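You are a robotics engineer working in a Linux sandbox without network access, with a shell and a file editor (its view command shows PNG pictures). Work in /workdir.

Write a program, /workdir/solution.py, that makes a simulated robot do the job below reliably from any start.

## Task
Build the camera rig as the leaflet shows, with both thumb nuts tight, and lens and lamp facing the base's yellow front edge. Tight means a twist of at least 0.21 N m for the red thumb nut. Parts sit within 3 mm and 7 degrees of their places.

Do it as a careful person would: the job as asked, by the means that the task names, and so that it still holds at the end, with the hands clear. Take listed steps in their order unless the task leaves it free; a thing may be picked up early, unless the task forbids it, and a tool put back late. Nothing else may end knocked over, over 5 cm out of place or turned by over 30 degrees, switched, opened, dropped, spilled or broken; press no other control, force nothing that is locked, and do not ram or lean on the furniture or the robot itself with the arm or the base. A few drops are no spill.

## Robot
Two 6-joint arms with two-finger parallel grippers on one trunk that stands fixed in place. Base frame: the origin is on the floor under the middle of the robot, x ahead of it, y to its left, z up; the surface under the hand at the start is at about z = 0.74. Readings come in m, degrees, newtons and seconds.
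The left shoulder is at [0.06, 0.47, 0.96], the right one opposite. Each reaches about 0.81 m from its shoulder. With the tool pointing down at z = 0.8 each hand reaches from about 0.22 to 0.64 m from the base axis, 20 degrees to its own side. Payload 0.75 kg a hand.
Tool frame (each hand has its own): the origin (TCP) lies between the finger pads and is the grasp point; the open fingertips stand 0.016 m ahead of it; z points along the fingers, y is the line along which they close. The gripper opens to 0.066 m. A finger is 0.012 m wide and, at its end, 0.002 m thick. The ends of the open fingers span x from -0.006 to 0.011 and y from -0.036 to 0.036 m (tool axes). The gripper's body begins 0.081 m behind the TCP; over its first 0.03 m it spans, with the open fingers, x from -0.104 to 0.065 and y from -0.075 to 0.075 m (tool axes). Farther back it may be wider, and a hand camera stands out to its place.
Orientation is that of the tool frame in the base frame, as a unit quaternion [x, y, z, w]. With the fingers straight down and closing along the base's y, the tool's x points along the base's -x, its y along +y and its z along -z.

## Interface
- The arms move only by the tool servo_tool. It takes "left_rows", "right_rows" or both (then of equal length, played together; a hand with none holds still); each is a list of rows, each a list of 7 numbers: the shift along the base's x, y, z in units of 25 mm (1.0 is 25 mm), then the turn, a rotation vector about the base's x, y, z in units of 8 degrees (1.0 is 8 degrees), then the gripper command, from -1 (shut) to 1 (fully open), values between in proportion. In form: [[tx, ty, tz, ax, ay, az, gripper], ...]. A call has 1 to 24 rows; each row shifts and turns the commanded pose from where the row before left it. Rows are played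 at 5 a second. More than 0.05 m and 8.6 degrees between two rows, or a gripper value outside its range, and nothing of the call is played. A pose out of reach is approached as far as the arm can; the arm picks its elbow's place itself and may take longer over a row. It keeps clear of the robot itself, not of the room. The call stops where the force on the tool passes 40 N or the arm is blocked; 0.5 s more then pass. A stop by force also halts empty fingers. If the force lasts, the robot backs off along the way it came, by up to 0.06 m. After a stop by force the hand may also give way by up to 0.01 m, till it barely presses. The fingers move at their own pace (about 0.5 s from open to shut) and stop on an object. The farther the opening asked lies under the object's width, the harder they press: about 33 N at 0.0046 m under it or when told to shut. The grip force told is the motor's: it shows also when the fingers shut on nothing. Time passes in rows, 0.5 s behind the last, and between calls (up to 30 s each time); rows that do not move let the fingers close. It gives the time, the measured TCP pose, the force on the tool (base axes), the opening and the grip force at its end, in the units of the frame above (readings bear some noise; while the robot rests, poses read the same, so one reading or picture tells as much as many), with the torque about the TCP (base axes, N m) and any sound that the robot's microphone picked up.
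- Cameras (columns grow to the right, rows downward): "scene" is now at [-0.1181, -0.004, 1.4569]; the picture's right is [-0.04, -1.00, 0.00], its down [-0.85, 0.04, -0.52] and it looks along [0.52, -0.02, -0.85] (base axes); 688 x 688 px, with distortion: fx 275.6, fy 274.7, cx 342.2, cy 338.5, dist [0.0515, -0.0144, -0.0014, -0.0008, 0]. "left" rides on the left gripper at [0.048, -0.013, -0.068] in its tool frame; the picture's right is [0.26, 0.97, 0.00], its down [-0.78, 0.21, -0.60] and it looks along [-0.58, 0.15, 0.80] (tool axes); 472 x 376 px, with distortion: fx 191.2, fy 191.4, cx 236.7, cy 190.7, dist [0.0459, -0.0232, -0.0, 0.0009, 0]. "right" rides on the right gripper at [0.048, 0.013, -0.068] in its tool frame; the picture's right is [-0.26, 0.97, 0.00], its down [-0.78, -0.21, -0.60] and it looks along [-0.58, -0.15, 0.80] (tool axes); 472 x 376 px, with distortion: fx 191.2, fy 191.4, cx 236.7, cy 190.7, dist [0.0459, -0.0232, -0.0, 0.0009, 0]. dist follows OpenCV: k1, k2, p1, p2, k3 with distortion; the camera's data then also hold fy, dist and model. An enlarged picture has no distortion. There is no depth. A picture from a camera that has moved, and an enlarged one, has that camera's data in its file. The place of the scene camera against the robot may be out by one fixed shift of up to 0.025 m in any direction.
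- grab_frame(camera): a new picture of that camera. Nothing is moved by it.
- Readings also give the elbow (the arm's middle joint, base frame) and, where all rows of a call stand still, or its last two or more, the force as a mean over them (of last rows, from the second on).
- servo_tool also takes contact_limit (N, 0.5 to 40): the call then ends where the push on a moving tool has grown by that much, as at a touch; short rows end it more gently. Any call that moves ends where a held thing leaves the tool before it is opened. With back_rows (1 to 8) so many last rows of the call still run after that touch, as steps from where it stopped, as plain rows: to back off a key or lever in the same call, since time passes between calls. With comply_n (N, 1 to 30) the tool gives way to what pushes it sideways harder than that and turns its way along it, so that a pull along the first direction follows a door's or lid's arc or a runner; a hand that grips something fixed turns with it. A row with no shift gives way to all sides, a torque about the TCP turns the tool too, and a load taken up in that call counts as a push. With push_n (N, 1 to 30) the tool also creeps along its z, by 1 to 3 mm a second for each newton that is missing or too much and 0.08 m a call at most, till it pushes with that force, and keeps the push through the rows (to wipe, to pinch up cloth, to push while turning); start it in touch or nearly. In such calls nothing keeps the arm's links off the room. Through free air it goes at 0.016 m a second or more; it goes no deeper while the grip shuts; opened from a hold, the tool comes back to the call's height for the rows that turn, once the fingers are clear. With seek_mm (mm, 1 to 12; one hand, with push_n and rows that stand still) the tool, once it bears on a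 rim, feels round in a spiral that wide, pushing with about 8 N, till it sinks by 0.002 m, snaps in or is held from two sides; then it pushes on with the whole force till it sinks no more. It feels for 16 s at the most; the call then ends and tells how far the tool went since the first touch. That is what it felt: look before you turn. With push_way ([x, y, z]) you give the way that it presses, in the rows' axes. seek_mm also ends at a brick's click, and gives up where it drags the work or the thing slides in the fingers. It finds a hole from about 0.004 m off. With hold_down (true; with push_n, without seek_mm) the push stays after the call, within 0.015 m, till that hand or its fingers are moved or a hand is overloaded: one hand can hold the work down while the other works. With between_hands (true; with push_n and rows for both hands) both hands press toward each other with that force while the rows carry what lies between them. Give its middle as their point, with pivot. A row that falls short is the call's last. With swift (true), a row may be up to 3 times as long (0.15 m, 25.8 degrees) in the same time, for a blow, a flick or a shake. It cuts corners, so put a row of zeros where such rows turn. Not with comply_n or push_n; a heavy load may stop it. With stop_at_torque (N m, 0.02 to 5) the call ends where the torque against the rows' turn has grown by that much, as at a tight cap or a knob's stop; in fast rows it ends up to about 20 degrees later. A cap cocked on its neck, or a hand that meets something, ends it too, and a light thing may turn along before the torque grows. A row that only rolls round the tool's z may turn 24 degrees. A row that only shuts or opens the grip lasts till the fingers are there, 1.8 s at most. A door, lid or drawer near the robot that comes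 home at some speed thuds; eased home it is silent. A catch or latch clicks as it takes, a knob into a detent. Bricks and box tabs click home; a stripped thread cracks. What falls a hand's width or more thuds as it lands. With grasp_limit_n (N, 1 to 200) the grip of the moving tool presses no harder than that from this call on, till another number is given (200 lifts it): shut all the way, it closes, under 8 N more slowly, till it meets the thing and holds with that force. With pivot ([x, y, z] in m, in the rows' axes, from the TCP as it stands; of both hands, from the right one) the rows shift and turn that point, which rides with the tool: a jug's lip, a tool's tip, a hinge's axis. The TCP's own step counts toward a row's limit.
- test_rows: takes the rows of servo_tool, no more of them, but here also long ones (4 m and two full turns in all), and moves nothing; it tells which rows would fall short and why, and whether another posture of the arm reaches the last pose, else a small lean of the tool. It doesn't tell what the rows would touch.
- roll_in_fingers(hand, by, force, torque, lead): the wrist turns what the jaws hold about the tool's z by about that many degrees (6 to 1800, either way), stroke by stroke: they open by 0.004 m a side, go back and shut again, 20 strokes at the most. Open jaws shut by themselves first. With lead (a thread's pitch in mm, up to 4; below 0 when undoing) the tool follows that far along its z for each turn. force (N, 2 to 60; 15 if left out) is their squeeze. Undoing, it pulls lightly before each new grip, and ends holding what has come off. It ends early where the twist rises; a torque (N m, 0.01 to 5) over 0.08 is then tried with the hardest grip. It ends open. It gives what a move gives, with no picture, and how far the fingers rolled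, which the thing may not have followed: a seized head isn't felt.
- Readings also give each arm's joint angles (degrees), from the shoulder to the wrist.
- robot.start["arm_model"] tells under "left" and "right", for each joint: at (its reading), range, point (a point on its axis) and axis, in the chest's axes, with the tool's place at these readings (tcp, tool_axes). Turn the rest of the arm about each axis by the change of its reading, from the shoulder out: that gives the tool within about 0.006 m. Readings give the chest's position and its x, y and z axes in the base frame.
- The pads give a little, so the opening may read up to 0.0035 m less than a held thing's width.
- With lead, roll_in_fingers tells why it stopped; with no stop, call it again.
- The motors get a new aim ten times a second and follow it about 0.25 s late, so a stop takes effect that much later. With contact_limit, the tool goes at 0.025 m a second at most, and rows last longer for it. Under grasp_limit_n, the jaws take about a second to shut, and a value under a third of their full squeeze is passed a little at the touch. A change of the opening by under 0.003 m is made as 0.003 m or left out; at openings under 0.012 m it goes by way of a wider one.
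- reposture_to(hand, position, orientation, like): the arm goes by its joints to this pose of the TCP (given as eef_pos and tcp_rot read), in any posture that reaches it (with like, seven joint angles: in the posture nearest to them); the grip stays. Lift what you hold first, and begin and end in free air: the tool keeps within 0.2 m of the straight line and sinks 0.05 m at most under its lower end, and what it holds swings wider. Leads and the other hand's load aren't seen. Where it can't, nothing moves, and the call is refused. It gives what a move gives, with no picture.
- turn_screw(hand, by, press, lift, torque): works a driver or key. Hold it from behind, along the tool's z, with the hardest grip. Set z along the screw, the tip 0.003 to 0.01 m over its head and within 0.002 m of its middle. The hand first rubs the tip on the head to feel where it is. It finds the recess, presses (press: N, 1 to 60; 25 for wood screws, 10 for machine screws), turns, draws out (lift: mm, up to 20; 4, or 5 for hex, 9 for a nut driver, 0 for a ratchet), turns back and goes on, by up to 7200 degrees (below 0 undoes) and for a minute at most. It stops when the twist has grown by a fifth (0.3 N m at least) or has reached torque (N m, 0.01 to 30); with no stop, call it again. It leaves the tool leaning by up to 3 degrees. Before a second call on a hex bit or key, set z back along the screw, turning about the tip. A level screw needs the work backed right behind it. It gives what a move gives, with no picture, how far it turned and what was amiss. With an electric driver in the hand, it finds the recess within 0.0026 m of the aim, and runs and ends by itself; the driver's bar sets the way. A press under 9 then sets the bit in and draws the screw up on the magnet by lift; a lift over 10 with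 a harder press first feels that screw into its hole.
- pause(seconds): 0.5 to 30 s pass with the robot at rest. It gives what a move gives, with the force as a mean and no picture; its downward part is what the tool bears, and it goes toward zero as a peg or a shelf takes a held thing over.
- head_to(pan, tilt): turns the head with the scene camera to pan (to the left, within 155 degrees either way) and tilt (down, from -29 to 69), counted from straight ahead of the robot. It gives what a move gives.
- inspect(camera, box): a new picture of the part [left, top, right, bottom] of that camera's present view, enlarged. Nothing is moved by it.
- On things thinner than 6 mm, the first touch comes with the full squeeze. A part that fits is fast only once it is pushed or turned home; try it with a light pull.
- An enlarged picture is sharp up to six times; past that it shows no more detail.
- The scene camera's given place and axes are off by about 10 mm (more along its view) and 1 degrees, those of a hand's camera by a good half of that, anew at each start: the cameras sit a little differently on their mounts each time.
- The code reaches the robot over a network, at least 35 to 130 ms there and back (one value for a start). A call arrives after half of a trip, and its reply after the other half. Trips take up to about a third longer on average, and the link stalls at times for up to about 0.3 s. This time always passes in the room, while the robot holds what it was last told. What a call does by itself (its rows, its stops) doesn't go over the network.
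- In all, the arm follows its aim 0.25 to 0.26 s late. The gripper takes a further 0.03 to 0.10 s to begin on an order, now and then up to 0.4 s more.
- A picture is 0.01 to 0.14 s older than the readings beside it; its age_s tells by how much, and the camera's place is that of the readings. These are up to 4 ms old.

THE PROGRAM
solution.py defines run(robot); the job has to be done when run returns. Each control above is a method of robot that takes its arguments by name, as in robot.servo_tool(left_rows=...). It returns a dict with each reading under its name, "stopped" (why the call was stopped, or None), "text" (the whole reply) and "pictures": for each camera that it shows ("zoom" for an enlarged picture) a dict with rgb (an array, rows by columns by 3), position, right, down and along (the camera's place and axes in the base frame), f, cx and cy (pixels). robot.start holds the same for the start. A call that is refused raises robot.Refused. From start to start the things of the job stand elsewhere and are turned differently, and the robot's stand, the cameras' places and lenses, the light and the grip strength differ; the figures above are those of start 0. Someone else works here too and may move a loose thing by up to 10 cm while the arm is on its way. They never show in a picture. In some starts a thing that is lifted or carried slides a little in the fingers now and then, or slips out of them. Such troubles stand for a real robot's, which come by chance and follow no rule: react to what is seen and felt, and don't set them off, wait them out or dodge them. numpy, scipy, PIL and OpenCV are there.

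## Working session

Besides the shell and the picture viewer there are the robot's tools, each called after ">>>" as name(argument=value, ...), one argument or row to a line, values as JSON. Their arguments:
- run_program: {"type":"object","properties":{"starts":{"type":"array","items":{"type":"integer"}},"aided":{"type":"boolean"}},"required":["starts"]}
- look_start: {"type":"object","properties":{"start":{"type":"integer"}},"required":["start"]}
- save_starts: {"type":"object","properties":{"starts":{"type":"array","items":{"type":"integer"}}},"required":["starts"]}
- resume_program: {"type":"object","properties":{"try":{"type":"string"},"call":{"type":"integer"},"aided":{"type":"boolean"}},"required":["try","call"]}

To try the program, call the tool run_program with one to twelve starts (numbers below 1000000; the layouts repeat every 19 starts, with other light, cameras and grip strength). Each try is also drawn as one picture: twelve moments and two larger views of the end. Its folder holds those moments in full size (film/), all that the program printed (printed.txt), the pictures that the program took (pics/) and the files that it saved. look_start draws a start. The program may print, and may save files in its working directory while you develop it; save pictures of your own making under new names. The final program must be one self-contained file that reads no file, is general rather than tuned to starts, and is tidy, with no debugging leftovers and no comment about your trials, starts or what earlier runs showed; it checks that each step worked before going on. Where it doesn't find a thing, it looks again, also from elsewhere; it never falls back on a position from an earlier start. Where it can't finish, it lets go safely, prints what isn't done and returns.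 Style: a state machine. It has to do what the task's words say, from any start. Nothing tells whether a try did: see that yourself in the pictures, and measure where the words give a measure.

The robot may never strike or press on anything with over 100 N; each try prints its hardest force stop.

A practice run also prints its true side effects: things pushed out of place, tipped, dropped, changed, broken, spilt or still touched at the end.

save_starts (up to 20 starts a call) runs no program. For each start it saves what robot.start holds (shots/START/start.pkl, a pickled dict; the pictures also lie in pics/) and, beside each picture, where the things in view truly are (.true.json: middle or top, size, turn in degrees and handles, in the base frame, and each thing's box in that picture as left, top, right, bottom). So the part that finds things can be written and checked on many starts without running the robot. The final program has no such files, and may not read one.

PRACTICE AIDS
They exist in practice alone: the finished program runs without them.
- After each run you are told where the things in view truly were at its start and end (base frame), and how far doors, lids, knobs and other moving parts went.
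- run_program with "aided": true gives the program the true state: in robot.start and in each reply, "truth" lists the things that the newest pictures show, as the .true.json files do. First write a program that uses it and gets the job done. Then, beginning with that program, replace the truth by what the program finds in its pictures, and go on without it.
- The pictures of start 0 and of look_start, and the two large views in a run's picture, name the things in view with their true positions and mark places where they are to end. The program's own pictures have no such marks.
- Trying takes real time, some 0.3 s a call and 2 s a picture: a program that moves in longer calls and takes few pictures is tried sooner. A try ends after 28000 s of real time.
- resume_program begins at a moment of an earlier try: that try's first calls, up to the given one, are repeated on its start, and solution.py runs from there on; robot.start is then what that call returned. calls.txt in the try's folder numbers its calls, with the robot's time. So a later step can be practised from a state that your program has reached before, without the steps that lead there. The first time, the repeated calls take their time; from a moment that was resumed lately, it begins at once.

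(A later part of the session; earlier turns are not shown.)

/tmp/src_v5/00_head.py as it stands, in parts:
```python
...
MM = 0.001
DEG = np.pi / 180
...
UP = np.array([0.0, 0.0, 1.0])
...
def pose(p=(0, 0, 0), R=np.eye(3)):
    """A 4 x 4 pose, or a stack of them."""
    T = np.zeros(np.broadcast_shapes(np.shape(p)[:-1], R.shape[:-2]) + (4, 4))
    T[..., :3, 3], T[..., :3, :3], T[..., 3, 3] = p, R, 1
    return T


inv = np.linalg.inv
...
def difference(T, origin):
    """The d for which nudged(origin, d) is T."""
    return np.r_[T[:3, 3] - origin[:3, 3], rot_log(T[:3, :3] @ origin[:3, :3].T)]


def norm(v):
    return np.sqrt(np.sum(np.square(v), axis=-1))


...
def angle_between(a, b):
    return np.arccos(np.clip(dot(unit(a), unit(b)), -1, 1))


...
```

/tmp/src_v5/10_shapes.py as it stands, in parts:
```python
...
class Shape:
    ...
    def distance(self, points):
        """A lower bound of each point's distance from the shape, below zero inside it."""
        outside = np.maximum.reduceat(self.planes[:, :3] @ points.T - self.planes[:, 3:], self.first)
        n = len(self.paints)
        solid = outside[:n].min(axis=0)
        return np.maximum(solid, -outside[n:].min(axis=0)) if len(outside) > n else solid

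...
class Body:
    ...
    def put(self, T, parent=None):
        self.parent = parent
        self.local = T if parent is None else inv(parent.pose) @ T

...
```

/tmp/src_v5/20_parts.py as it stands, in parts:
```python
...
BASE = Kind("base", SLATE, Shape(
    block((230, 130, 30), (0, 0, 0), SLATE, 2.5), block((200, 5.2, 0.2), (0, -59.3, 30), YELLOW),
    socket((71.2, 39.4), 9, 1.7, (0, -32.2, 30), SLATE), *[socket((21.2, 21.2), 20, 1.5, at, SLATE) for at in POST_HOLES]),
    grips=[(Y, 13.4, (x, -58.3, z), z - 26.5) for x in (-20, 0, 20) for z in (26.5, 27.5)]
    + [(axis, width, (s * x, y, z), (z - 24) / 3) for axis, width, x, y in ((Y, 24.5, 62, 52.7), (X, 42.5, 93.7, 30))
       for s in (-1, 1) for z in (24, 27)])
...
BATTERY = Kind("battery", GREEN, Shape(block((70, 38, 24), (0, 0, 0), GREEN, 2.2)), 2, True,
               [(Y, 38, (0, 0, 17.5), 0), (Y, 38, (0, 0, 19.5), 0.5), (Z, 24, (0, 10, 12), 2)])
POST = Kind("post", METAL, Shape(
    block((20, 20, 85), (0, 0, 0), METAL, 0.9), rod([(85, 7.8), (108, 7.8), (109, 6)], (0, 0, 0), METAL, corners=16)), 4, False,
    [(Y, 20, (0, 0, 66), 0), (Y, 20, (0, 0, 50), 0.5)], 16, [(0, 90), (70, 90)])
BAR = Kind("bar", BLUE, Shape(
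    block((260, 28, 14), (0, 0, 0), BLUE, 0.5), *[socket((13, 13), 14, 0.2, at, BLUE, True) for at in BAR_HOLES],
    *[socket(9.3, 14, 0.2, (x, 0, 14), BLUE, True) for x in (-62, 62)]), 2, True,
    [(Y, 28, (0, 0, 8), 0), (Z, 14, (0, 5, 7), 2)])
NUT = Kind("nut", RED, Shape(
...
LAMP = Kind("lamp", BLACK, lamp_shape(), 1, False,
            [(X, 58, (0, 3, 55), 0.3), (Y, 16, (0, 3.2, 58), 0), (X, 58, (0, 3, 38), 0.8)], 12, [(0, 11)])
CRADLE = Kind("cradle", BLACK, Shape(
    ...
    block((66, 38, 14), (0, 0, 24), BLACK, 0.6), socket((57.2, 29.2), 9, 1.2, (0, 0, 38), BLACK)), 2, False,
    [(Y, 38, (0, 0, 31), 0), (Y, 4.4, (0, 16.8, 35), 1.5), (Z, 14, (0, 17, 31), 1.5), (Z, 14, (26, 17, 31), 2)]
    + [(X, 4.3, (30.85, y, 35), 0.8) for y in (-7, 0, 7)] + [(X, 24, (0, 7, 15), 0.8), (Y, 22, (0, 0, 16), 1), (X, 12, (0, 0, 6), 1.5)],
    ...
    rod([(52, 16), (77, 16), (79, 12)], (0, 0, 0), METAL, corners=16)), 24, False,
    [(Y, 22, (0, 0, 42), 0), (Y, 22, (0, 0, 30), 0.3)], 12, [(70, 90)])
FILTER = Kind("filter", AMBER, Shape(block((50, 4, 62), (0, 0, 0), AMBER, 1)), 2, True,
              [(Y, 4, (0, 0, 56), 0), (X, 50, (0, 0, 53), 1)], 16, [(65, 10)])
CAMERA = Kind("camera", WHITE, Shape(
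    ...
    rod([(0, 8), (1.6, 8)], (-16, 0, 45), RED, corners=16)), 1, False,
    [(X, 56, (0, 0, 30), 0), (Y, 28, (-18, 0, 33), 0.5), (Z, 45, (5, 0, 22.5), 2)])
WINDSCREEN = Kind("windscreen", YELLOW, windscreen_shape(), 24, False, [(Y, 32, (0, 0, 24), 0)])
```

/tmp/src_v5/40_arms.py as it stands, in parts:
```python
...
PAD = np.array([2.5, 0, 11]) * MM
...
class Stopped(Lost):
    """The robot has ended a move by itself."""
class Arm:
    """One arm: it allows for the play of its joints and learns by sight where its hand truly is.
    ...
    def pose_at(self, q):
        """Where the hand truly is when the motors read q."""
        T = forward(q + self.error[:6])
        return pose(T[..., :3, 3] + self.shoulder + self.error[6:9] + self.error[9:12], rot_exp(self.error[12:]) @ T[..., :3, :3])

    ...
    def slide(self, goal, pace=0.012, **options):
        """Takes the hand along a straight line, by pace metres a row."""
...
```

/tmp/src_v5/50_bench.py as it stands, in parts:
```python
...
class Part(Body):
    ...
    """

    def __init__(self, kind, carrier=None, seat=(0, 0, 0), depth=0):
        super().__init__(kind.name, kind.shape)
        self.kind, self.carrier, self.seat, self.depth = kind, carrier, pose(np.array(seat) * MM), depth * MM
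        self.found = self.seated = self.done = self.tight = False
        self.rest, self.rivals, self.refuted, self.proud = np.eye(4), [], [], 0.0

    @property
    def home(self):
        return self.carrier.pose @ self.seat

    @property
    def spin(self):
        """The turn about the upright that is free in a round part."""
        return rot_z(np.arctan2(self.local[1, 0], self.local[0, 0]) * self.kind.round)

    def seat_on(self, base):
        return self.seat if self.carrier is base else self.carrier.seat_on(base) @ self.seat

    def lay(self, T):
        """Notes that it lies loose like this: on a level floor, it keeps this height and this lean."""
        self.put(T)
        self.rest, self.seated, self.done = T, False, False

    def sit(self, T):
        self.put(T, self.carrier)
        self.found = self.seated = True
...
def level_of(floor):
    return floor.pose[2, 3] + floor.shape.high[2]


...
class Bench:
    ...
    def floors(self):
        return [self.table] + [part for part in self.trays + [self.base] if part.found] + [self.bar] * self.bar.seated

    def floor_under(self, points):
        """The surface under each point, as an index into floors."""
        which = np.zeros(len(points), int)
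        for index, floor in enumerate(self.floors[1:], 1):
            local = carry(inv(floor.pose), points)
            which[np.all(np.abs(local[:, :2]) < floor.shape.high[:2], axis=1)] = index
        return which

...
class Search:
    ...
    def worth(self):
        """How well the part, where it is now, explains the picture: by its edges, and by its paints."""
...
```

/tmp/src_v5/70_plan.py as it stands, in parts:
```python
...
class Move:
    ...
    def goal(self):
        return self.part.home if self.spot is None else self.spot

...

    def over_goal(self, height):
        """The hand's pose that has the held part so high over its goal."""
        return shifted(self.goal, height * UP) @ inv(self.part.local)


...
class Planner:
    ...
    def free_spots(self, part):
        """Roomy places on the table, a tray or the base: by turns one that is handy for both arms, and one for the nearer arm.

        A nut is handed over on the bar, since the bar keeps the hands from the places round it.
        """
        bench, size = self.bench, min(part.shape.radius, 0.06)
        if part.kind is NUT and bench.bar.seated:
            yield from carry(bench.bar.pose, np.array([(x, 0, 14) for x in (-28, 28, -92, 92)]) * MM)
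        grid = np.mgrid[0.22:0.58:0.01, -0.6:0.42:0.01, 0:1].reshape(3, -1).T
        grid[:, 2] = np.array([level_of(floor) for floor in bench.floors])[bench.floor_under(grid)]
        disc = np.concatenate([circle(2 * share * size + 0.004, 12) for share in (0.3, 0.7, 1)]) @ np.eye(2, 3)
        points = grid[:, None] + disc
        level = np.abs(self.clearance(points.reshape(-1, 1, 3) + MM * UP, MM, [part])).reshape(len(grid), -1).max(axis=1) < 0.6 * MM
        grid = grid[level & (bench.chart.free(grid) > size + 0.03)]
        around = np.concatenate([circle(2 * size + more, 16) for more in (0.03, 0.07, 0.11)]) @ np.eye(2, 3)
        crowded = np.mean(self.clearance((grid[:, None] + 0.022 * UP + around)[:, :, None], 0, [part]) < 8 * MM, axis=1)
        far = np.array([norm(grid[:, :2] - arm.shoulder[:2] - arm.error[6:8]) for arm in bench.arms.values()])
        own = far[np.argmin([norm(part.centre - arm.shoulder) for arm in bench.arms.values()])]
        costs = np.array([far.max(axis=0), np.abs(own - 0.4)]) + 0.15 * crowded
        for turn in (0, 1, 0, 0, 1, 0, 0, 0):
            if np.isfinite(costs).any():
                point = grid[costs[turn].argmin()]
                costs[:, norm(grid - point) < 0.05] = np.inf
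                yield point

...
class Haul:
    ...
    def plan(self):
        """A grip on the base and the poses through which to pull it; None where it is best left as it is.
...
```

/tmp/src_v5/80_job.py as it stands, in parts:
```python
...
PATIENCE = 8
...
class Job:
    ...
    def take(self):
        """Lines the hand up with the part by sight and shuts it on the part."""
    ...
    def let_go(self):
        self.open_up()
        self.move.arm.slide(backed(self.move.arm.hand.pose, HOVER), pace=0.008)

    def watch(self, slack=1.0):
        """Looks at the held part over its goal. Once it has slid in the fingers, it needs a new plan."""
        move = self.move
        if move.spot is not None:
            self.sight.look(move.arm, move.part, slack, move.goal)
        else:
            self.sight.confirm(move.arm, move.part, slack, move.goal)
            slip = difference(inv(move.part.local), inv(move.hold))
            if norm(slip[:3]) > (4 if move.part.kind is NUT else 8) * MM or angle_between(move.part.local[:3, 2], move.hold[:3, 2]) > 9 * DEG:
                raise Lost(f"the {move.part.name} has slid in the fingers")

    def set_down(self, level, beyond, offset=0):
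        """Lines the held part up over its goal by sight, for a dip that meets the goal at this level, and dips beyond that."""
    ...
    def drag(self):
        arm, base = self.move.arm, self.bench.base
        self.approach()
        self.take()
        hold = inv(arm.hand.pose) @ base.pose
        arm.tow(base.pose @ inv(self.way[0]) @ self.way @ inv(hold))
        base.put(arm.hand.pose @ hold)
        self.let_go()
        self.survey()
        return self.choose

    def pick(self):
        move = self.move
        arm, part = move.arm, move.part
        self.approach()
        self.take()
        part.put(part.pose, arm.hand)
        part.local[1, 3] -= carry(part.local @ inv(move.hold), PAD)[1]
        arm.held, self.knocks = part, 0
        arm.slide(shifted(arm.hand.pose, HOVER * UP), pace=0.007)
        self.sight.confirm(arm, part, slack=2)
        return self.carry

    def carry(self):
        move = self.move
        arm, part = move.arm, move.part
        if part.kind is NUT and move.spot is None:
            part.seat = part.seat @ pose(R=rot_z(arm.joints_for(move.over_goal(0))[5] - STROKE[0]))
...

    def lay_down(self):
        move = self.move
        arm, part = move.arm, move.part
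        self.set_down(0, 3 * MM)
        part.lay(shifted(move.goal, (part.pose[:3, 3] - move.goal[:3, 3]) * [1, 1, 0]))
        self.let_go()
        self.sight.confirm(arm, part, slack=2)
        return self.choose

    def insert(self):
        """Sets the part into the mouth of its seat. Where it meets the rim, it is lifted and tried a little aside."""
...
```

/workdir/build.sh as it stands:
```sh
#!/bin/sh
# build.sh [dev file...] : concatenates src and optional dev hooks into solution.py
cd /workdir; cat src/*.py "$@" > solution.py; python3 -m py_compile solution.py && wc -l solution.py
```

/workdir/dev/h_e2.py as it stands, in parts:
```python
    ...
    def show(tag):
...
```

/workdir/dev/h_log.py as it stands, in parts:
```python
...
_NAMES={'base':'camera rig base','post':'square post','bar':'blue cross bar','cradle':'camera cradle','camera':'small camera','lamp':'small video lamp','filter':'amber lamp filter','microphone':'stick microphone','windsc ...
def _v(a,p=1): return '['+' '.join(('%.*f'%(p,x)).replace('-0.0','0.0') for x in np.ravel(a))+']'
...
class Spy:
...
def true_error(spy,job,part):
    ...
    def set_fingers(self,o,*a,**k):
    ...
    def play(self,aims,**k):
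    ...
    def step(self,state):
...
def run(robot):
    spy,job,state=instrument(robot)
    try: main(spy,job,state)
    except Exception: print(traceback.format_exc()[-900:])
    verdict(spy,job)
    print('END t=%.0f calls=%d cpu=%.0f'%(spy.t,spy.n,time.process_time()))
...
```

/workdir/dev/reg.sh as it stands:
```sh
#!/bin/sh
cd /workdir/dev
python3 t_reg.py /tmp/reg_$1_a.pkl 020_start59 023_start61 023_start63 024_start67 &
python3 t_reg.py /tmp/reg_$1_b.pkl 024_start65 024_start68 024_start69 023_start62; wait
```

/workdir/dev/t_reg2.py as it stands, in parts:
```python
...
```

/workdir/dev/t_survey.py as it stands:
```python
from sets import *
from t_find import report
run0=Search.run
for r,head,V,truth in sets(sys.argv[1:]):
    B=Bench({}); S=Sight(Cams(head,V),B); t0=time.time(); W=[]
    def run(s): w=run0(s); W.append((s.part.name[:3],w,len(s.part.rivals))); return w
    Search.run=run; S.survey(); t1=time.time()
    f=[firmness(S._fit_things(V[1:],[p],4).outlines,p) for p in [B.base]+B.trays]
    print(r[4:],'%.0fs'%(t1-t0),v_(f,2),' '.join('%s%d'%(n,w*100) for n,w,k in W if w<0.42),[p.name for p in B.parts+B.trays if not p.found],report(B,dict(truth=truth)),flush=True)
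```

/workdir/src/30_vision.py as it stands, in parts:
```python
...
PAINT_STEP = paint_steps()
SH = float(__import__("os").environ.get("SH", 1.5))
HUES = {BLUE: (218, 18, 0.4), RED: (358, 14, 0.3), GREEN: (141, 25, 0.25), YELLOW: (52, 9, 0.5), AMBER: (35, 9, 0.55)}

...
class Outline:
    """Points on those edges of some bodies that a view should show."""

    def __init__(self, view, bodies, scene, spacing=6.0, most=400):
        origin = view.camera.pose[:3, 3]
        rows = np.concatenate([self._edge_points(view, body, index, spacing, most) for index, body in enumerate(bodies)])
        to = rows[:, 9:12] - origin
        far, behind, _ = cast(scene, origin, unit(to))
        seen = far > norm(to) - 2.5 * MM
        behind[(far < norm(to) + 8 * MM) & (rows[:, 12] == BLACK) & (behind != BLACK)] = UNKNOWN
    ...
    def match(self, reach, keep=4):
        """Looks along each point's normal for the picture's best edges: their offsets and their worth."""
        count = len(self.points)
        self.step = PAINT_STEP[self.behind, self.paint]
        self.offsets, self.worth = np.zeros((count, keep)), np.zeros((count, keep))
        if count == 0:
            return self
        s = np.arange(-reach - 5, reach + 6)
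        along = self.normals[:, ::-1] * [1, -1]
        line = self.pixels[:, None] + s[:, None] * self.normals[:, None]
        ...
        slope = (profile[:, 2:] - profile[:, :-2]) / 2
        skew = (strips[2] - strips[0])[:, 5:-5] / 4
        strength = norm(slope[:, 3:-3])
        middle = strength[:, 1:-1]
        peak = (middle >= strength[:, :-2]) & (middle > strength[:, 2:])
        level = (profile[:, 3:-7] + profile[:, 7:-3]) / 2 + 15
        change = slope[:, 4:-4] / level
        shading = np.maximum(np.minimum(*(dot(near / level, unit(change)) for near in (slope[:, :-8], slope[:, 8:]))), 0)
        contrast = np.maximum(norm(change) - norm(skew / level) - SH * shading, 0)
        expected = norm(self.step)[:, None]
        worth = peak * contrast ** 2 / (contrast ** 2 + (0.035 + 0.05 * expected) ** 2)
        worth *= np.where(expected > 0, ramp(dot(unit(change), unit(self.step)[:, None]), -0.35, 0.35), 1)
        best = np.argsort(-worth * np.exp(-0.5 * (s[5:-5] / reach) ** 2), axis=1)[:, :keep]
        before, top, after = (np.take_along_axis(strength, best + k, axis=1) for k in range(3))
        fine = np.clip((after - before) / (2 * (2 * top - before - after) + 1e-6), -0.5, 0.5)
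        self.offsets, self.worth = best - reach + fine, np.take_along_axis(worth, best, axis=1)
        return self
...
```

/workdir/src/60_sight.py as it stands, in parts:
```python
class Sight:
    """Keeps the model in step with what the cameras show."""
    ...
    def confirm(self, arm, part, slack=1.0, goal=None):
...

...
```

```bash
cd /workdir && cat > /tmp/e1.py <<'EOF'
import sys; sys.path.insert(0,'/tmp'); from ed import sub
sub('30_vision.py','''SH = float(__import__("os").environ.get("SH", 1.5))
''','')
sub('30_vision.py','SH * shading','1.5 * shading')
sub('30_vision.py','''        """Looks along each point's normal for the picture's best edges: their offsets and their worth."""''','''        """Looks along each point's normal for the picture's best edges: their offsets and their worth. Shading does not count."""''')
sub('30_vision.py','''    """Points on those edges of some bodies that a view should show."""''','''    """Points on those edges of some bodies that a view should show. Right behind a black edge may be a yet darker shadow."""''')
sub('20_parts.py','[(Y, 38, (0, 0, 17.5), 0), (Y, 38, (0, 0, 19.5), 0.5), (Z, 24, (0, 10, 12), 2)]','[(Y, 38, (0, 0, 15.5), 0), (Y, 38, (0, 0, 17.5), 0.4), (Y, 38, (0, 0, 19.5), 1), (Z, 24, (0, 5, 12), 1.5)]')
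sub('20_parts.py','[(Y, 20, (0, 0, 66), 0), (Y, 20, (0, 0, 50), 0.5)]','[(Y, 20, (0, 0, 56), 0), (Y, 20, (0, 0, 68), 0.5), (Y, 20, (0, 0, 42), 0.5)]')
sub('20_parts.py','[(Y, 28, (0, 0, 8), 0), (Z, 14, (0, 5, 7), 2)]','[(Y, 28, (0, 0, 6.8), 0), (Y, 28, (0, 0, 8.5), 0.4), (Z, 14, (0, 0, 7), 2)]')
sub('20_parts.py','[(X, 58, (0, 3, 55), 0.3), (Y, 16, (0, 3.2, 58), 0), (X, 58, (0, 3, 38), 0.8)]','[(Y, 16, (0, 3.2, 48), 0), (Y, 16, (0, 3.2, 58), 0.6), (X, 58, (0, 3, 46), 0.4), (X, 58, (0, 3, 58), 0.8)]')
sub('20_parts.py','[(Y, 38, (0, 0, 31), 0), (Y, 4.4,','[(Y, 38, (0, 0, 29), 0), (Y, 38, (0, 0, 31.5), 0.2), (Y, 4.4,')
sub('20_parts.py','[(Y, 22, (0, 0, 42), 0), (Y, 22, (0, 0, 30), 0.3)]','[(Y, 22, (0, 0, 32), 0), (Y, 22, (0, 0, 42), 0.4)]')
sub('20_parts.py','[(Y, 4, (0, 0, 56), 0), (X, 50, (0, 0, 53), 1)]','[(Y, 4, (0, 0, 53), 0), (Y, 4, (0, 0, 56), 0.4), (X, 50, (0, 0, 53), 1)]\n              + [(X, 50, (0, y, 54), 1.5) for y in (-4.2, 4.2)]')
sub('20_parts.py','[(X, 56, (0, 0, 30), 0), (Y, 28, (-18, 0, 33), 0.5), (Z, 45, (5, 0, 22.5), 2)]','[(X, 56, (0, 0, 22), 0), (X, 56, (0, 0, 31), 0.4), (Y, 28, (-18, 0, 25), 0.5), (Y, 28, (-18, 0, 33), 0.9), (Z, 45, (5, 0, 22.5), 2)]')
sub('20_parts.py','[(Y, 32, (0, 0, 24), 0)]','[(Y, 32, (0, 0, 16), 0), (Y, 32, (0, 0, 24), 0.4)]')
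sub('70_plan.py','''    def over_goal(self, height):
''','''    @property
    def slip(self):
        """How far the pads are from where they were meant to hold the part, in the part's axes."""
        return carry(inv(self.part.local), PAD) - carry(inv(self.hold), PAD)

    def secure(self):
        """Whether more than the very fingertips hold the part."""
        pads = PAD + np.outer((-1, 1), (0, self.width / 2 - 1.5 * MM, 0))
        return norm(self.slip) < 4 * MM or self.part.shape.distance(carry(inv(self.part.local), pads)).max() < 0.3 * MM

    def over_goal(self, height):
''')
sub('80_job.py','''        """Looks at the held part over its goal. Once it has slid in the fingers, it needs a new plan."""''','''        """Looks at the held part over its goal. Once it has slid in the fingers, other than downward, it needs a new plan."""''')
sub('80_job.py','''            slip = difference(inv(move.part.local), inv(move.hold))
            if norm(slip[:3]) > (4 if''','''            slip = np.minimum(move.slip, (np.inf, np.inf, 0))
            if norm(slip) > (4 if''')
sub('80_job.py','''        self.take()
        part.put(part.pose, arm.hand)
''','''        self.take()
        origin = part.pose
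        part.put(origin, arm.hand)
''')
sub('80_job.py','''        self.sight.confirm(arm, part, slack=2)
        return self.carry
''','''        self.sight.confirm(arm, part, slack=2)
        if move.secure():
            return self.carry
        print(f"the {part.name} has slid to the fingertips and is put back")
        move.spot = origin
        return self.lay_down
''')
sub('80_job.py','''    def lay_down(self):
        move = self.move
        arm, part = move.arm, move.part
        self.set_down(0, 3 * MM)
''','''    def lay_down(self):
        """Sets the part down on a free place, or back into its hole in the tray."""
        move = self.move
        arm, part = move.arm, move.part
        sunk = part.kind.sunk * self.bench.in_slot(part.kind, move.goal)
        self.set_down(sunk, 5 * MM if sunk else 3 * MM)
        if 0 < move.height < sunk - 2 * MM:
            arm.slide(move.over_goal(-2 * MM), pace=0.004, touching=True)
''')
EOF
python3 /tmp/e1.py; sed -n '95,305p' src/50_bench.py
```

```text
            tall = self._opened((top > largest) & ~hidden, 17)
        self.from_edge, self.from_tall = self.distances(top), self.distances(1 - tall)

    def points(self, z):
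        return np.dstack([self.CORNER + np.dstack(np.indices(self.SIZE)) * self.CELL, np.full(self.SIZE, z)])

    def pixels(self, view, z):
        return view.project(self.points(z))[0].astype(np.float32)

    def distances(self, inside):
        """How far each cell lies within an area; below zero outside it."""
        return (ndimage.distance_transform_edt(inside) - ndimage.distance_transform_edt(inside == 0)) * self.CELL

    def oblongs(self, view, size):
        """Poses in which a flat box of this half size may lie, the likeliest first: the table shows round its rim, and not within."""
        wood = cv2.remap(view.likeness(WOOD), self.pixels(view, TABLE_Z + size[2] / 2), None, cv2.INTER_LINEAR)
        yaws, around, scores = np.arange(0, np.pi, 5 * DEG), np.dstack(np.mgrid[-52:53, -52:53]) * self.CELL, []
        for yaw in yaws:
            out = (np.abs(around @ rot_z(yaw)[:2, :2]) - size[:2]).max(axis=-1)
            inner, outer = (cv2.filter2D(wood, -1, band / band.sum()) for band in (np.abs(out + 0.014) < 0.008, np.abs(out - 0.011) < 0.008))
            scores.append((1 - inner) * outer * (self.from_edge > 0.04))
        best, turn = np.max(scores, axis=0), yaws[np.argmax(scores, axis=0)]
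        for _ in range(20):
            i, j = np.unravel_index(best.argmax(), best.shape)
            best[max(i - 8, 0):i + 9, max(j - 8, 0):j + 9] = 0
            yield pose(np.r_[self.CORNER + np.array([i, j]) * self.CELL, TABLE_Z], rot_z(turn[i, j]))

    @staticmethod
    def _opened(mask, size):
        return cv2.morphologyEx(mask.astype(np.uint8), cv2.MORPH_OPEN, np.ones((size, size), np.uint8))

    def at(self, grid, points):
        cells = np.round((points[..., :2] - self.CORNER) / self.CELL).astype(int)
        return grid[tuple(np.moveaxis(np.clip(cells, 0, np.array(self.SIZE) - 1), -1, 0))]

    def free(self, points):
        return np.minimum(self.at(self.from_edge, points), self.at(self.from_tall, points))


class Bench:
    """The model of the table: the base, the trays and the parts, in the order of the leaflet."""

    def __init__(self, arms):
        self.arms, self.chart = arms, None
        self.table = Body("table", Shape(block((1400, 3000, 30), (800, 0, -30), WOOD)), pose(TABLE_Z * UP))
        self.base, self.trays = Part(BASE), [Part(TRAY), Part(TRAY)]
        battery = Part(BATTERY, self.base, (0, -32.2, 21), 9)
        self.posts = [Part(POST, self.base, (x, y, z - 20), 20) for x, y, z in POST_HOLES]
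        self.bar = Part(BAR, self.base, (0, 30, 95), 24)
        self.nuts = [Part(NUT, post, (0, 0, 99), 10) for post in self.posts]
        lamp, cradle, mic = (Part(kind, self.bar, (at[0], 0, 2), 12) for kind, at in zip((LAMP, CRADLE, MIC), BAR_HOLES))
        self.parts = [battery, *self.posts, self.bar, *self.nuts, lamp, cradle, mic,
                      Part(FILTER, lamp, (0, -7.7, 24), 44), Part(CAMERA, cradle, (0, 0, 29), 9),
                      Part(WINDSCREEN, mic, (0, 0, 52), 27)]

    @property
    def things(self):
        return [part for part in [self.base] + self.trays + self.parts if part.found]

    @property
    def scene(self):
        return [self.table] + self.things + [body for arm in self.arms.values() for body in arm.bodies]

    @property
    def floors(self):
        return [self.table] + [part for part in self.trays + [self.base] if part.found] + [self.bar] * self.bar.seated

    def floor_under(self, points):
        """The surface under each point, as an index into floors."""
        which = np.zeros(len(points), int)
        for index, floor in enumerate(self.floors[1:], 1):
            local = carry(inv(floor.pose), points)
            which[np.all(np.abs(local[:, :2]) < floor.shape.high[:2], axis=1)] = index
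        return which

    def overlaps(self, part):
        """Whether the part's core lies inside another thing."""
        core = carry(part.pose, part.shape.centre + 0.5 * (part.kind.skin - part.shape.centre)) + 0.3 * part.kind.sunk * UP
        return any(other.shape.distance(carry(inv(other.pose), core)).min() < -2 * MM for other in self.things
                   if part not in other.lineage() and norm(other.centre - part.centre) < other.shape.radius + part.shape.radius)


class Search:
    """Looks for one part in some views of the table, in every way in which it may stand or lie."""

    def __init__(self, bench, part, views):
        self.was_found, part.found = part.found, False
        self.bench, self.part, self.kind, self.views = bench, part, part.kind, views
        self.scene = bench.scene
        self.strange = {view: self._strangeness(view) for view in views}

    def _strangeness(self, view):
        """For each pixel, how little it looks like the floor that the model has there; zero on known things."""
        small, eye = view.reduced(4), view.camera.pose[:3, 3]
        rays = small.rays(np.dstack(np.meshgrid(*map(np.arange, small.size))).reshape(-1, 2))
        far, _, which = cast(self.scene, eye, rays)
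        met = eye + rays * np.minimum(far, 9)[:, None]
        logs, strange = np.log(small.image + 15).reshape(-1, 3), np.zeros(len(rays), np.float32)
        for floor in self.bench.floors:
            here = (which == self.scene.index(floor)) & (met[:, 2] > level_of(floor) - MM) & (self.bench.chart.free(met) > 0.006)
            if here.any():
                change = logs[here] - np.median(logs[here], axis=0)
                light = change.mean(axis=1, keepdims=True)
                strange[here] = np.maximum(ramp(norm(change - light), 0.08, 0.16), ramp(np.abs(light[:, 0] + 0.05), 0.15, 0.3))
        return cv2.resize(strange.reshape(small.size[::-1]), tuple(view.size))

    def _spots(self):
        """The places at which the part's paints show, the clearest first."""
        radius = self.kind.shape.radius
        grid = np.mgrid[0.2:0.85:0.008, -0.75:0.6:0.008, 0:1].reshape(3, -1).T + (TABLE_Z + 0.03) * UP
        shown = np.zeros(len(grid))
        for view in self.views:
            paints = {self.kind.paint, BLACK} if self.kind.paint in (WHITE, METAL) else {self.kind.paint}
            shows = self.strange[view] * np.max([view.likeness(paint) for paint in paints], axis=0)
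            shows = cv2.resize(shows, None, fx=0.25, fy=0.25, interpolation=cv2.INTER_AREA)
            size = radius * view.f / (view.camera.pose[2, 3] - TABLE_Z)
            shows = cv2.GaussianBlur(shows, (0, 0), 0.07 * size, borderType=cv2.BORDER_CONSTANT)
            pixels = view.project(grid)[0]
            seen = view.holds(pixels, 2)
            shown[seen] = np.maximum(shown[seen], shows[tuple((pixels[seen] / 4).astype(int).T[::-1])])
        for _ in range(40):
            if shown.max() > 0.04:
                spot = grid[shown.argmax()]
                shown[norm(grid - spot) < 0.7 * radius] = 0
                yield spot

    def _guesses(self, spot):
        """Slides the part's outline over the picture round a spot; the best places come first."""
        bench, part, kind, guesses = self.bench, self.part, self.kind, []
        view = best_view(self.views, spot)
        view = view.reduced(1 + (kind.shape.radius * view.f > 14 * view.project(spot)[1]))
        pixel, depth = view.project(spot)
        reach = int(0.8 * kind.shape.radius * view.f / depth) + 3
        for index in np.unique(bench.floor_under(spot + circle(0.06, 8) @ np.eye(2, 3))):
            floor, stances = bench.floors[index], [rest[:2] for rest in kind.rests]
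            if floor in bench.trays and kind.sunk:
                stances = stances + [(pose(-kind.sunk * UP), 2 * np.pi / kind.turns)]
            for rest, repeat in stances:
                height = level_of(floor) + carry(rest, kind.shape.centre)[2]
                for yaw in np.linspace(0, repeat, int(repeat / min(0.35, 0.022 / kind.shape.radius)) + 1, endpoint=False):
                    part.put(pose(R=rot_z(yaw)) @ rest)
                    part.put(shifted(part.pose, view.on_level(pixel, height)[0] - part.centre))
                    score, shift, _ = best_slide(Outline(view, [part], [part, floor], 3.0, 70), reach)
                    part.put(shifted(part.pose, view.on_level(pixel + shift, height)[0] - part.centre))
                    if bench.floor_under(part.centre[None])[0] == index:
                        favour = 1 + 0.1 * (rest[2, 2] > 0.99)
                        guesses.append((score * favour, part.pose, favour))
        return [guess[1:] for guess in sorted(guesses, key=lambda guess: -guess[0])]

    def _batches(self):
        """Poses to try, each with its favour, place by place."""
        if self.kind.large:
            return ([(T, 1), (T @ pose(R=rot_z(np.pi)), 1)] for T in self.bench.chart.oblongs(self.views[0], self.kind.shape.high))
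        slots = [(tray.pose @ twin @ slot, 1.4) for tray in self.bench.trays if tray.found for twin in TRAY.twins for slot in self.kind.slots]
        shown = [(T, favour) for T, favour in slots if best_view(self.views, T[:3, 3]).shows(T[:3, 3])]
        return itertools.chain([shown], map(self._guesses, self._spots()))

    def _possible(self):
        part = self.part
        return not self.bench.overlaps(part) and not part.ruled_out()

    def worth(self):
        """How well the part, where it is now, explains the picture: by its edges, and by its paints."""
        part, view, scene = self.part, best_view(self.views, self.part.centre), self.scene + [self.part]
        edges = support([Outline(view, [part], scene, 2.5).match(3)], part)
        corners = view.project(carry(part.pose, part.shape.corners))[0]
        pixels = np.dstack(np.meshgrid(*np.linspace(corners.min(axis=0) - 8, corners.max(axis=0) + 8, 48).T)).reshape(-1, 2)
        pixels = pixels[view.holds(pixels)]
        _, paints, which = cast(scene, view.camera.pose[:3, 3], view.rays(pixels))
        x, y = np.round(pixels).astype(int).T
        mine, strange = which == len(self.scene), self.strange[view][y, x]
        trust = 0.7 if self.kind.paint in (METAL, WHITE) else 0.4
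        shares = [(view.likeness(paint)[y, x] * np.maximum(strange, trust))[mine & (paints == paint)] for paint in np.unique(paints[mine])]
        inside = sum(share.mean() * len(share) ** 0.5 for share in shares) / (sum(len(share) ** 0.5 for share in shares) + 1)
        spilt = (view.likeness(self.kind.paint)[y, x] * strange)[~mine].sum() / (mine.sum() + 1)
        return edges * (inside - 0.5 * spilt)

    def refine(self):
        part, view = self.part, best_view(self.views, self.part.centre)
        prior = Prior(part, (10, 10, 15 if self.kind.large else 1), (1, 1, 10))
        Fit([(view, [part], self.scene + [part])], [prior], ((2, 4), (1, 3), (1, 3)), 200)
        return self.worth()

    def _levelled(self, rest):
        """The pose with the height and the lean of rest that shows where the part does now."""
        part, view = self.part, best_view(self.views, self.part.centre)
        centre = view.on_level(view.project(part.centre)[0], carry(rest, part.shape.centre)[2])[0]
        return pose(centre, rot_z(difference(part.pose, rest)[5]) @ rest[:3, :3]) @ pose(-part.shape.centre)

    def run(self):
        """Lays the part at the place that suits the pictures best, and notes other places that nearly do."""
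        part = self.part
        results = [(max(1.1 * self.worth(), 0.21) if self.was_found else 0, part.pose)]
        for batch in self._batches():
            tried = 0
            for T, favour in batch:
                part.put(T)
                if tried < 8 and self._possible():
                    tried += 1
                    worth = favour * self.refine()
                    part.put(self._levelled(T))
                    results.append((worth * self._possible(), part.pose))
            results.sort(key=lambda result: -result[0])
            if results[0][0] > 0.42:
                break
        part.found, part.rivals = results[0][0] > 0.2, []
        part.lay(results[0][1])
        for worth, T in results[1:]:
            if worth > 0.75 * results[0][0] and all(self.kind.apart(T, other) > 5 * MM for other in [part.pose] + part.rivals):
                part.rivals.append(T)
        return results[0][0]
```

```bash
cd /workdir && cat > /tmp/e1.py <<'EOF'
import sys; sys.path.insert(0,'/tmp'); from ed import sub
sub('80_job.py','''        sunk = part.kind.sunk * self.bench.in_slot(part.kind, move.goal)
        self.set_down(sunk, 5 * MM if sunk else 3 * MM)
        if 0 < move.height < sunk - 2 * MM:
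''','''        sunk = self.bench.sunk(part, move.goal)
        self.set_down(sunk, 3 * MM + 0.15 * sunk)
        if 2 * MM < move.height < sunk - 2 * MM:
''')
sub('50_bench.py','''        """The surface under each point, as an index into floors."""
        which = np.zeros(len(points), int)
        for index, floor in enumerate(self.floors[1:], 1):
            local = carry(inv(floor.pose), points)
            which[np.all(np.abs(local[:, :2]) < floor.shape.high[:2], axis=1)] = index
        return which
''','''        """The surface under each point, as an index into floors."""
        which = np.zeros(len(points), int)
        for index, floor in enumerate(self.floors[1:], 1):
            local = carry(inv(floor.pose), points)
            which[np.all(np.abs(local[:, :2]) < floor.shape.high[:2], axis=1) & (local[:, 2] > 0)] = index
        return which

    def sunk(self, part, T):
        """How deep a part in this pose stands in a hole."""
        floor = self.floors[self.floor_under(carry(T, part.shape.centre)[None])[0]]
        return np.clip(level_of(floor) - carry(T, part.shape.corners)[:, 2].min(), 0, part.kind.sunk)
''')
sub('70_plan.py','''        grid = np.mgrid[0.22:0.58:0.01, -0.6:0.42:0.01, 0:1].reshape(3, -1).T
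''','''        grid = np.mgrid[0.22:0.58:0.01, -0.6:0.42:0.01, 1:2].reshape(3, -1).T
''')
EOF
python3 /tmp/e1.py; cat > dev/h_drop.py <<'EOF'


def main(spy,job,state):
    """dev only: drops parts on purpose to try the recovery; nuts are only started"""
    global PATIENCE; PATIENCE=5
    rng=np.random.default_rng(int(os.getcwd().split('start')[-1])); plan={}
    P=dict(battery=.6,post=.5,bar=.5,nut=.5)
    for p in job.bench.parts:
        if rng.random()<P.get(p.name,.8): plan[p]=float(np.clip(rng.uniform(-.15,1.2),0,1))
    sw=Arm.swing
    def swing(self,way):
        p=self.held
        if p not in plan: return sw(self,way)
        f=plan.pop(p); way=np.vstack([self.q,way]); c=np.r_[0,np.cumsum(norm(np.diff(self.pose_at(way)[:,:3,3],axis=0))+1e-6)]
        if f>0: sw(self,np.vstack([way[1:][c[1:]<f*c[-1]],[np.interp(f*c[-1],c,j) for j in way.T]]))
        print('FORCED DROP %s f=%.2f at %s'%(p.name,f,_v(p.centre*1000,0)))
        o=self.opening; self.set_fingers(self.width+0.014); self.opening=o; self.play(self.aim[None]); dropped.append(p)
        raise Stopped('forced drop')
    Arm.swing=swing; dropped=[]
    sv=Sight.survey
    def survey(self,*a,**k):
        if dropped:
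            spy.grab_frame(camera='scene'); p=dropped.pop()
            print('   TRUTH',[(t['centre'],t['yaw'],t['tilt']) for t in spy.truth if t['name']==_NAMES[p.name]]); sv(self,*a,**k)
            print('   FOUND',p.found,'seated' if p.seated else '',_v(p.centre*1000,0),'t%d'%(angle_between(p.pose[:3,2],UP)/DEG),true_error(spy,job,p))
        else: sv(self,*a,**k)
    Sight.survey=survey
    def screw():
        job.move.part.tight=True; job.let_go(); return job.verify
    job.screw=screw
    while state:
        state=job.step(state)
        if state==job.finish and not job.checks and job.part.kind not in(BASE,POST,BAR):
            print('GIVEN UP',job.part.name); job.step(state); job.move=None
            job.bench.parts=[p for p in job.bench.parts if p is not job.part and p.carrier is not job.part]; state=job.choose
EOF
./build.sh dev/h_log.py dev/h_drop.py && dev/sim.sh
```

```text
2548 solution.py
0 431,-21,161 L65>375,8,147 c6.3 | bat:r0.1(0>0)via32,1,79 c6.0 | nut:l0.5(14>15)via38,-3,84 lam:l0.3(14>14)via29,-7,74 mic:r0.2(15>15)via42,-60,75 mic:r2.5(30^>60) fil:l1.9(44>45)  59s
1 458,-84,-15 R72>395,-109,-28 R70>334,-55,-11 c3.5 | nut:l0.2(0>0)via31,-2,84  21s
2 514,-8,-93 R160>356,-5,-93 L53>310,47,-100 c1.4 | cra:r2.2(28>28)via45,-51,74 cra:r2.4(61>0) mic:r2.2(30^>60)  31s
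3 543,16,-161 L77>481,-9,-131 L69>413,14,-115 L60>354,-25,-98 c2.9 | nut:l0.2(0>0)via38,0,84 cra:r2.6(48>48)via47,-47,74 mic:r2.3(30^>60)  31s
4 504,3,-175 L140>366,52,-129 c1.6 | cra:r2.3(61>0)via47,-55,74  31s
5 439,-69,-2 R95>347,-35,-48 c3.6 | nut:l0.3(0>0)via35,0,84  20s
6 448,-89,-106 R90>371,-105,-102 R66>327,-48,-49 c3.6 | nut:l0.3(0>0)via33,0,84 cra:r6.0(40^>90)  29s
7 512,-39,-97 R160>353,-15,-98 c3.6 | nut:l0.6(15>15)via37,-4,84 cra:r2.2(28>28)via43,-56,74 cra:r2.3(61>0)  30s
8 461,-7,-71 R106>340,-17,-103 c2.7 | nut:l0.2(0>0)via37,0,84 cra:r1.9(15>43)via46,-52,74 cra:r2.2(61>0) mic:r3.3(0>90)  33s
9 430,-41,-118 L100>336,8,-121 c2.3 |  22s
10 456,-150,-12 R98>369,-96,-20 R14>356,-94,-26 c3.9 | nut:l0.4(15>15)via34,-5,84  20s
11 459,33,163 L112>360,97,-149 c1.6 | bat:r1.7(30>30) cra:r5.2(28>90) mic:r3.0(0>90)  28s
12 482,1,-96 R139>344,-11,-96 R97>301,85,-92 c1.1 | cra:r4.4(54>54)via43,-52,74 mic:r2.6(15^>75)  32s
13 458,-56,-140 R121>356,-112,-103 R136>303,24,-89 c2.1 | nut:l0.4(15>15)via33,5,84 cra:r2.3(61>0)  21s
14 455,-148,-91 R110>381,-81,-56 R32>343,-62,-42 c3.3 | nut:l0.2(0>0)via34,-2,84 cra:r2.0(28>28)via44,-28,74 cra:r2.8(61>0)  35s
15 514,-13,135 L112>391,-41,169 L116>332,65,-174 c1.7 | bat:r0.2(14>15)via28,3,79 c0.9 |  29s
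16 512,-77,-80 R160>347,-95,-78 R115>295,18,-92 c2.0 | nut:l0.2(0>0)via32,-1,84 cra:r2.8(31>31)via44,-56,74 cra:r2.3(61>0)  37s
17 434,-116,-66 R158>303,-44,-75 c3.0 | nut:l0.2(0>0)via32,0,84 mic:r2.4(15^>75)  20s
18 573,-91,-16 R140>430,-126,-42 R60>371,-83,-58 L39>364,-41,-57 c3.6 | nut:l0.3(0>0)via37,0,84 cra:r3.3(61>0) mic:r2.3(30^>60)  21s
```

>>> run_program(
  starts=[70,71,72,73],
  aided=true,
)

```text
start 70: the program ran to its end; ended at 23 s after 23 calls; force stops 0; side effects: none; picture: runs/025_start70/film.png
truly, at the start (base frame, m): camera rig base middle [0.459, -0.05, 0.755], turned -142.0 degrees; square post middle [0.509, 0.267, 0.798], turned -87.0 degrees; square post middle [0.513, 0.197, 0.798], turned -87.0 degrees; blue cross bar middle [0.415, 0.337, 0.767], turned 3.0 degrees; camera cradle middle [0.444, -0.514, 0.754], turned -28.0 degrees; small camera middle [0.441, -0.291, 0.783], turned -70.0 degrees; small video lamp middle [0.429, 0.263, 0.783], turned -87.0 degrees; amber lamp filter middle [0.432, 0.198, 0.775], turned -87.0 degrees; stick microphone middle [0.53, -0.42, 0.787], turned -90.0 degrees; yellow windscreen middle [0.445, -0.41, 0.78], turned -90.0 degrees; green battery pack middle [0.36, -0.35, 0.772], turned -102.0 degrees; red thumb nut middle [0.344, 0.258, 0.767], turned -87.0 degrees; red thumb nut middle [0.348, 0.19, 0.767], turned -87.0 degrees; first gear tray middle [0.419, 0.262, 0.75], turned -87.0 degrees; second gear tray middle [0.44, -0.35, 0.75], turned -90.0 degrees
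truly, at the end (base frame, m): camera rig base middle [0.459, -0.05, 0.755], turned -142.0 degrees; square post middle [0.509, 0.267, 0.798], turned -87.0 degrees; square post middle [0.513, 0.197, 0.798], turned -87.0 degrees; blue cross bar middle [0.415, 0.337, 0.767], turned 3.0 degrees; camera cradle middle [0.444, -0.514, 0.754], turned -28.0 degrees; small camera middle [0.441, -0.291, 0.783], turned -70.0 degrees; small video lamp middle [0.429, 0.263, 0.783], turned -87.0 degrees; amber lamp filter middle [0.432, 0.198, 0.775], turned -87.0 degrees; stick microphone middle [0.53, -0.42, 0.787], turned -90.0 degrees; yellow windscreen middle [0.445, -0.41, 0.78], turned -90.0 degrees; green battery pack middle [0.36, -0.35, 0.772], turned -102.0 degrees; red thumb nut middle [0.344, 0.258, 0.767], turned -87.0 degrees; red thumb nut middle [0.348, 0.19, 0.767], turned -87.0 degrees; letter z block middle [0.532, 0.547, 0.753], turned -170.0 degrees

start 71: the program ran to its end; ended at 22 s after 23 calls; force stops 0; side effects: none; picture: runs/025_start71/film.png
truly, at the start (base frame, m): camera rig base middle [0.435, -0.151, 0.755], turned -92.0 degrees; square post middle [0.543, 0.168, 0.798], turned -88.0 degrees; square post middle [0.546, 0.098, 0.798], turned -88.0 degrees; blue cross bar middle [0.451, 0.24, 0.767], turned 2.0 degrees; camera cradle middle [0.527, -0.341, 0.754], turned 173.0 degrees; small camera middle [0.433, -0.442, 0.783], turned -67.0 degrees; small video lamp middle [0.463, 0.165, 0.783], turned -88.0 degrees; amber lamp filter middle [0.466, 0.1, 0.775], turned -88.0 degrees; stick microphone middle [0.528, -0.566, 0.787], turned -87.0 degrees; yellow windscreen middle [0.443, -0.56, 0.78], turned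 -87.0 degrees; green battery pack middle [0.355, -0.504, 0.772], turned -99.0 degrees; red thumb nut middle [0.378, 0.162, 0.767], turned -88.0 degrees; red thumb nut middle [0.381, 0.094, 0.767], turned -88.0 degrees; second gear tray middle [0.435, -0.5, 0.75], turned -87.0 degrees; first gear tray middle [0.453, 0.165, 0.75], turned -88.0 degrees; camera rig leaflet middle [0.734, -0.155, 0.873], turned -95.0 degrees
truly, at the end (base frame, m): camera rig base middle [0.435, -0.151, 0.755], turned -92.0 degrees; square post middle [0.543, 0.168, 0.798], turned -88.0 degrees; square post middle [0.546, 0.098, 0.798], turned -88.0 degrees; blue cross bar middle [0.451, 0.24, 0.767], turned 2.0 degrees; camera cradle middle [0.527, -0.341, 0.754], turned 173.0 degrees; small camera middle [0.433, -0.442, 0.783], turned -67.0 degrees; small video lamp middle [0.463, 0.165, 0.783], turned -88.0 degrees; amber lamp filter middle [0.466, 0.1, 0.775], turned -88.0 degrees; stick microphone middle [0.528, -0.566, 0.787], turned -87.0 degrees; yellow windscreen middle [0.443, -0.56, 0.78], turned -87.0 degrees; green battery pack middle [0.355, -0.504, 0.772], turned -99.0 degrees; red thumb nut middle [0.378, 0.162, 0.767], turned -88.0 degrees; red thumb nut middle [0.381, 0.094, 0.767], turned -88.0 degrees; second gear tray middle [0.435, -0.5, 0.75], turned -87.0 degrees

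start 72: the program ran to its end; ended at 22 s after 23 calls; force stops 0; side effects: none; picture: runs/025_start72/film.png
truly, at the start (base frame, m): camera rig base middle [0.524, 0.002, 0.755], turned 136.0 degrees; square post middle [0.557, 0.296, 0.798], turned -83.0 degrees; square post middle [0.566, 0.227, 0.798], turned -83.0 degrees; blue cross bar middle [0.459, 0.359, 0.767], turned 7.0 degrees; camera cradle middle [0.494, -0.434, 0.759], turned 96.0 degrees; small camera middle [0.423, -0.231, 0.783], turned -56.0 degrees; small video lamp middle [0.478, 0.286, 0.783], turned -83.0 degrees; amber lamp filter middle [0.486, 0.222, 0.775], turned -83.0 degrees; stick microphone middle [0.54, -0.335, 0.787], turned -76.0 degrees; yellow windscreen middle [0.455, -0.345, 0.78], turned -76.0 degrees; green battery pack middle [0.359, -0.307, 0.772], turned -88.0 degrees; red thumb nut middle [0.394, 0.275, 0.767], turned -83.0 degrees; red thumb nut middle [0.402, 0.208, 0.767], turned -83.0 degrees; first gear tray middle [0.468, 0.285, 0.75], turned -83.0 degrees; letter p block middle [0.582, 0.533, 0.753], turned -98.0 degrees; second gear tray middle [0.436, -0.288, 0.75], turned -76.0 degrees
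truly, at the end (base frame, m): camera rig base middle [0.524, 0.002, 0.755], turned 136.0 degrees; square post middle [0.557, 0.296, 0.798], turned -83.0 degrees; square post middle [0.566, 0.227, 0.798], turned -83.0 degrees; blue cross bar middle [0.459, 0.359, 0.767], turned 7.0 degrees; camera cradle middle [0.494, -0.434, 0.759], turned 96.0 degrees; small camera middle [0.423, -0.231, 0.783], turned -56.0 degrees; small video lamp middle [0.478, 0.286, 0.783], turned -83.0 degrees; amber lamp filter middle [0.486, 0.222, 0.775], turned -83.0 degrees; stick microphone middle [0.54, -0.335, 0.787], turned -76.0 degrees; yellow windscreen middle [0.455, -0.345, 0.78], turned -76.0 degrees; green battery pack middle [0.359, -0.307, 0.772], turned -88.0 degrees; red thumb nut middle [0.394, 0.275, 0.767], turned -83.0 degrees; red thumb nut middle [0.402, 0.208, 0.767], turned -83.0 degrees

start 73: the program ran to its end; ended at 24 s after 23 calls; force stops 0; side effects: none; picture: runs/025_start73/film.png
truly, at the start (base frame, m): camera rig base middle [0.518, -0.077, 0.755], turned -80.0 degrees; square post middle [0.582, 0.224, 0.798], turned -80.0 degrees; square post middle [0.594, 0.155, 0.798], turned -80.0 degrees; blue cross bar middle [0.481, 0.283, 0.767], turned 10.0 degrees; camera cradle middle [0.667, -0.442, 0.754], turned -99.0 degrees; small camera middle [0.485, -0.299, 0.783], turned -68.0 degrees; small video lamp middle [0.503, 0.211, 0.783], turned -80.0 degrees; amber lamp filter middle [0.514, 0.147, 0.775], turned -80.0 degrees; stick microphone middle [0.579, -0.424, 0.787], turned -88.0 degrees; yellow windscreen middle [0.494, -0.417, 0.78], turned -88.0 degrees; green battery pack middle [0.407, -0.36,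 0.772], turned -100.0 degrees; red thumb nut middle [0.419, 0.197, 0.767], turned -80.0 degrees; red thumb nut middle [0.431, 0.13, 0.767], turned -80.0 degrees; first gear tray middle [0.493, 0.209, 0.75], turned -80.0 degrees; letter p block middle [0.582, 0.483, 0.753], turned -98.0 degrees
truly, at the end (base frame, m): camera rig base middle [0.518, -0.077, 0.755], turned -80.0 degrees; square post middle [0.582, 0.224, 0.798], turned -80.0 degrees; square post middle [0.594, 0.155, 0.798], turned -80.0 degrees; blue cross bar middle [0.481, 0.283, 0.767], turned 10.0 degrees; camera cradle middle [0.667, -0.442, 0.754], turned -99.0 degrees; small camera middle [0.485, -0.299, 0.783], turned -68.0 degrees; small video lamp middle [0.503, 0.211, 0.783], turned -80.0 degrees; amber lamp filter middle [0.514, 0.147, 0.775], turned -80.0 degrees; stick microphone middle [0.579, -0.424, 0.787], turned -88.0 degrees; yellow windscreen middle [0.494, -0.417, 0.78], turned -88.0 degrees; green battery pack middle [0.407, -0.36, 0.772], turned -100.0 degrees; red thumb nut middle [0.419, 0.197, 0.767], turned -80.0 degrees; red thumb nut middle [0.431, 0.13, 0.767], turned -80.0 degrees
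```

```bash
cd /workdir && tail -20 runs/025_start70/out.txt
```

```text
  File "solution.py", line 1935, in step
    return state()
  File "solution.py", line 2068, in locate
    self.survey()
    ~~~~~~~~~~~^^
  File "solution.py", line 1965, in survey
    self.sight.survey()
    ~~~~~~~~~~~~~~~~~^^
  File "solution.py", line 2539, in survey
    else: sv(self,*a,**k)
          ~~^^^^^^^^^^^^^
  File "solution.py", line 2468, in survey
    cv2.imwrite('looks/S%d.jpg'%ns[0],np.hstack([_overlay(Outline(v,B.things,B.scene,4).match(3))[80:620] for v in got])[:,:,::-1])
                                                          ~~~~~~~^^^^^^^^^^^^^^^^^^^^^^
  File "solution.py", line 484, in __init__
    rows = np.concatenate([self._edge_points(view, body, index, spacing, most) for index, body in enumerate(bodies)])
ValueError: need at least one array to concatenate

VERDICT base [0.459, -0.05, 0.755] -142.0 | 
END t=22 calls=23 cpu=1
```

```bash
cd /workdir/dev && python3 t_survey.py 60 2>&1 | tail -8; head -5 ../runs/025_start70/out.txt | cut -c1-200; grep -n "def sunk\|self.sunk\|def survey" ../solution.py
```

```text
start60 4s [0.58 0.69 0.53] tra34 [] 
[0 #0] prepare 
   grip 42.1 0N
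   grip 18.4 0N
   grip 42.5 0N
[21 #16] locate 
282:        self.name, self.paint, self.shape, self.grips, self.sunk = name, paint, shape, grips, sunk * MM
1247:    def sunk(self, part, T):
1402:    def survey(self, with_parts=True):
1962:    def survey(self):
2460:    def survey(self,*a,**k):
2534:    def survey(self,*a,**k):
```

```bash
cd /workdir && python3 - <<'EOF'
import sys; sys.path.insert(0,'/tmp'); from ed import sub
sub('dev/h_drop.py','def screw():','def screw(job):')
sub('dev/h_drop.py','job.screw=screw','Job.screw=screw')
sub('dev/h_log.py','format_exc()[-900:]','format_exc()[-2500:]')
EOF
./build.sh dev/h_log.py dev/h_drop.py
```

```text
2548 solution.py
```

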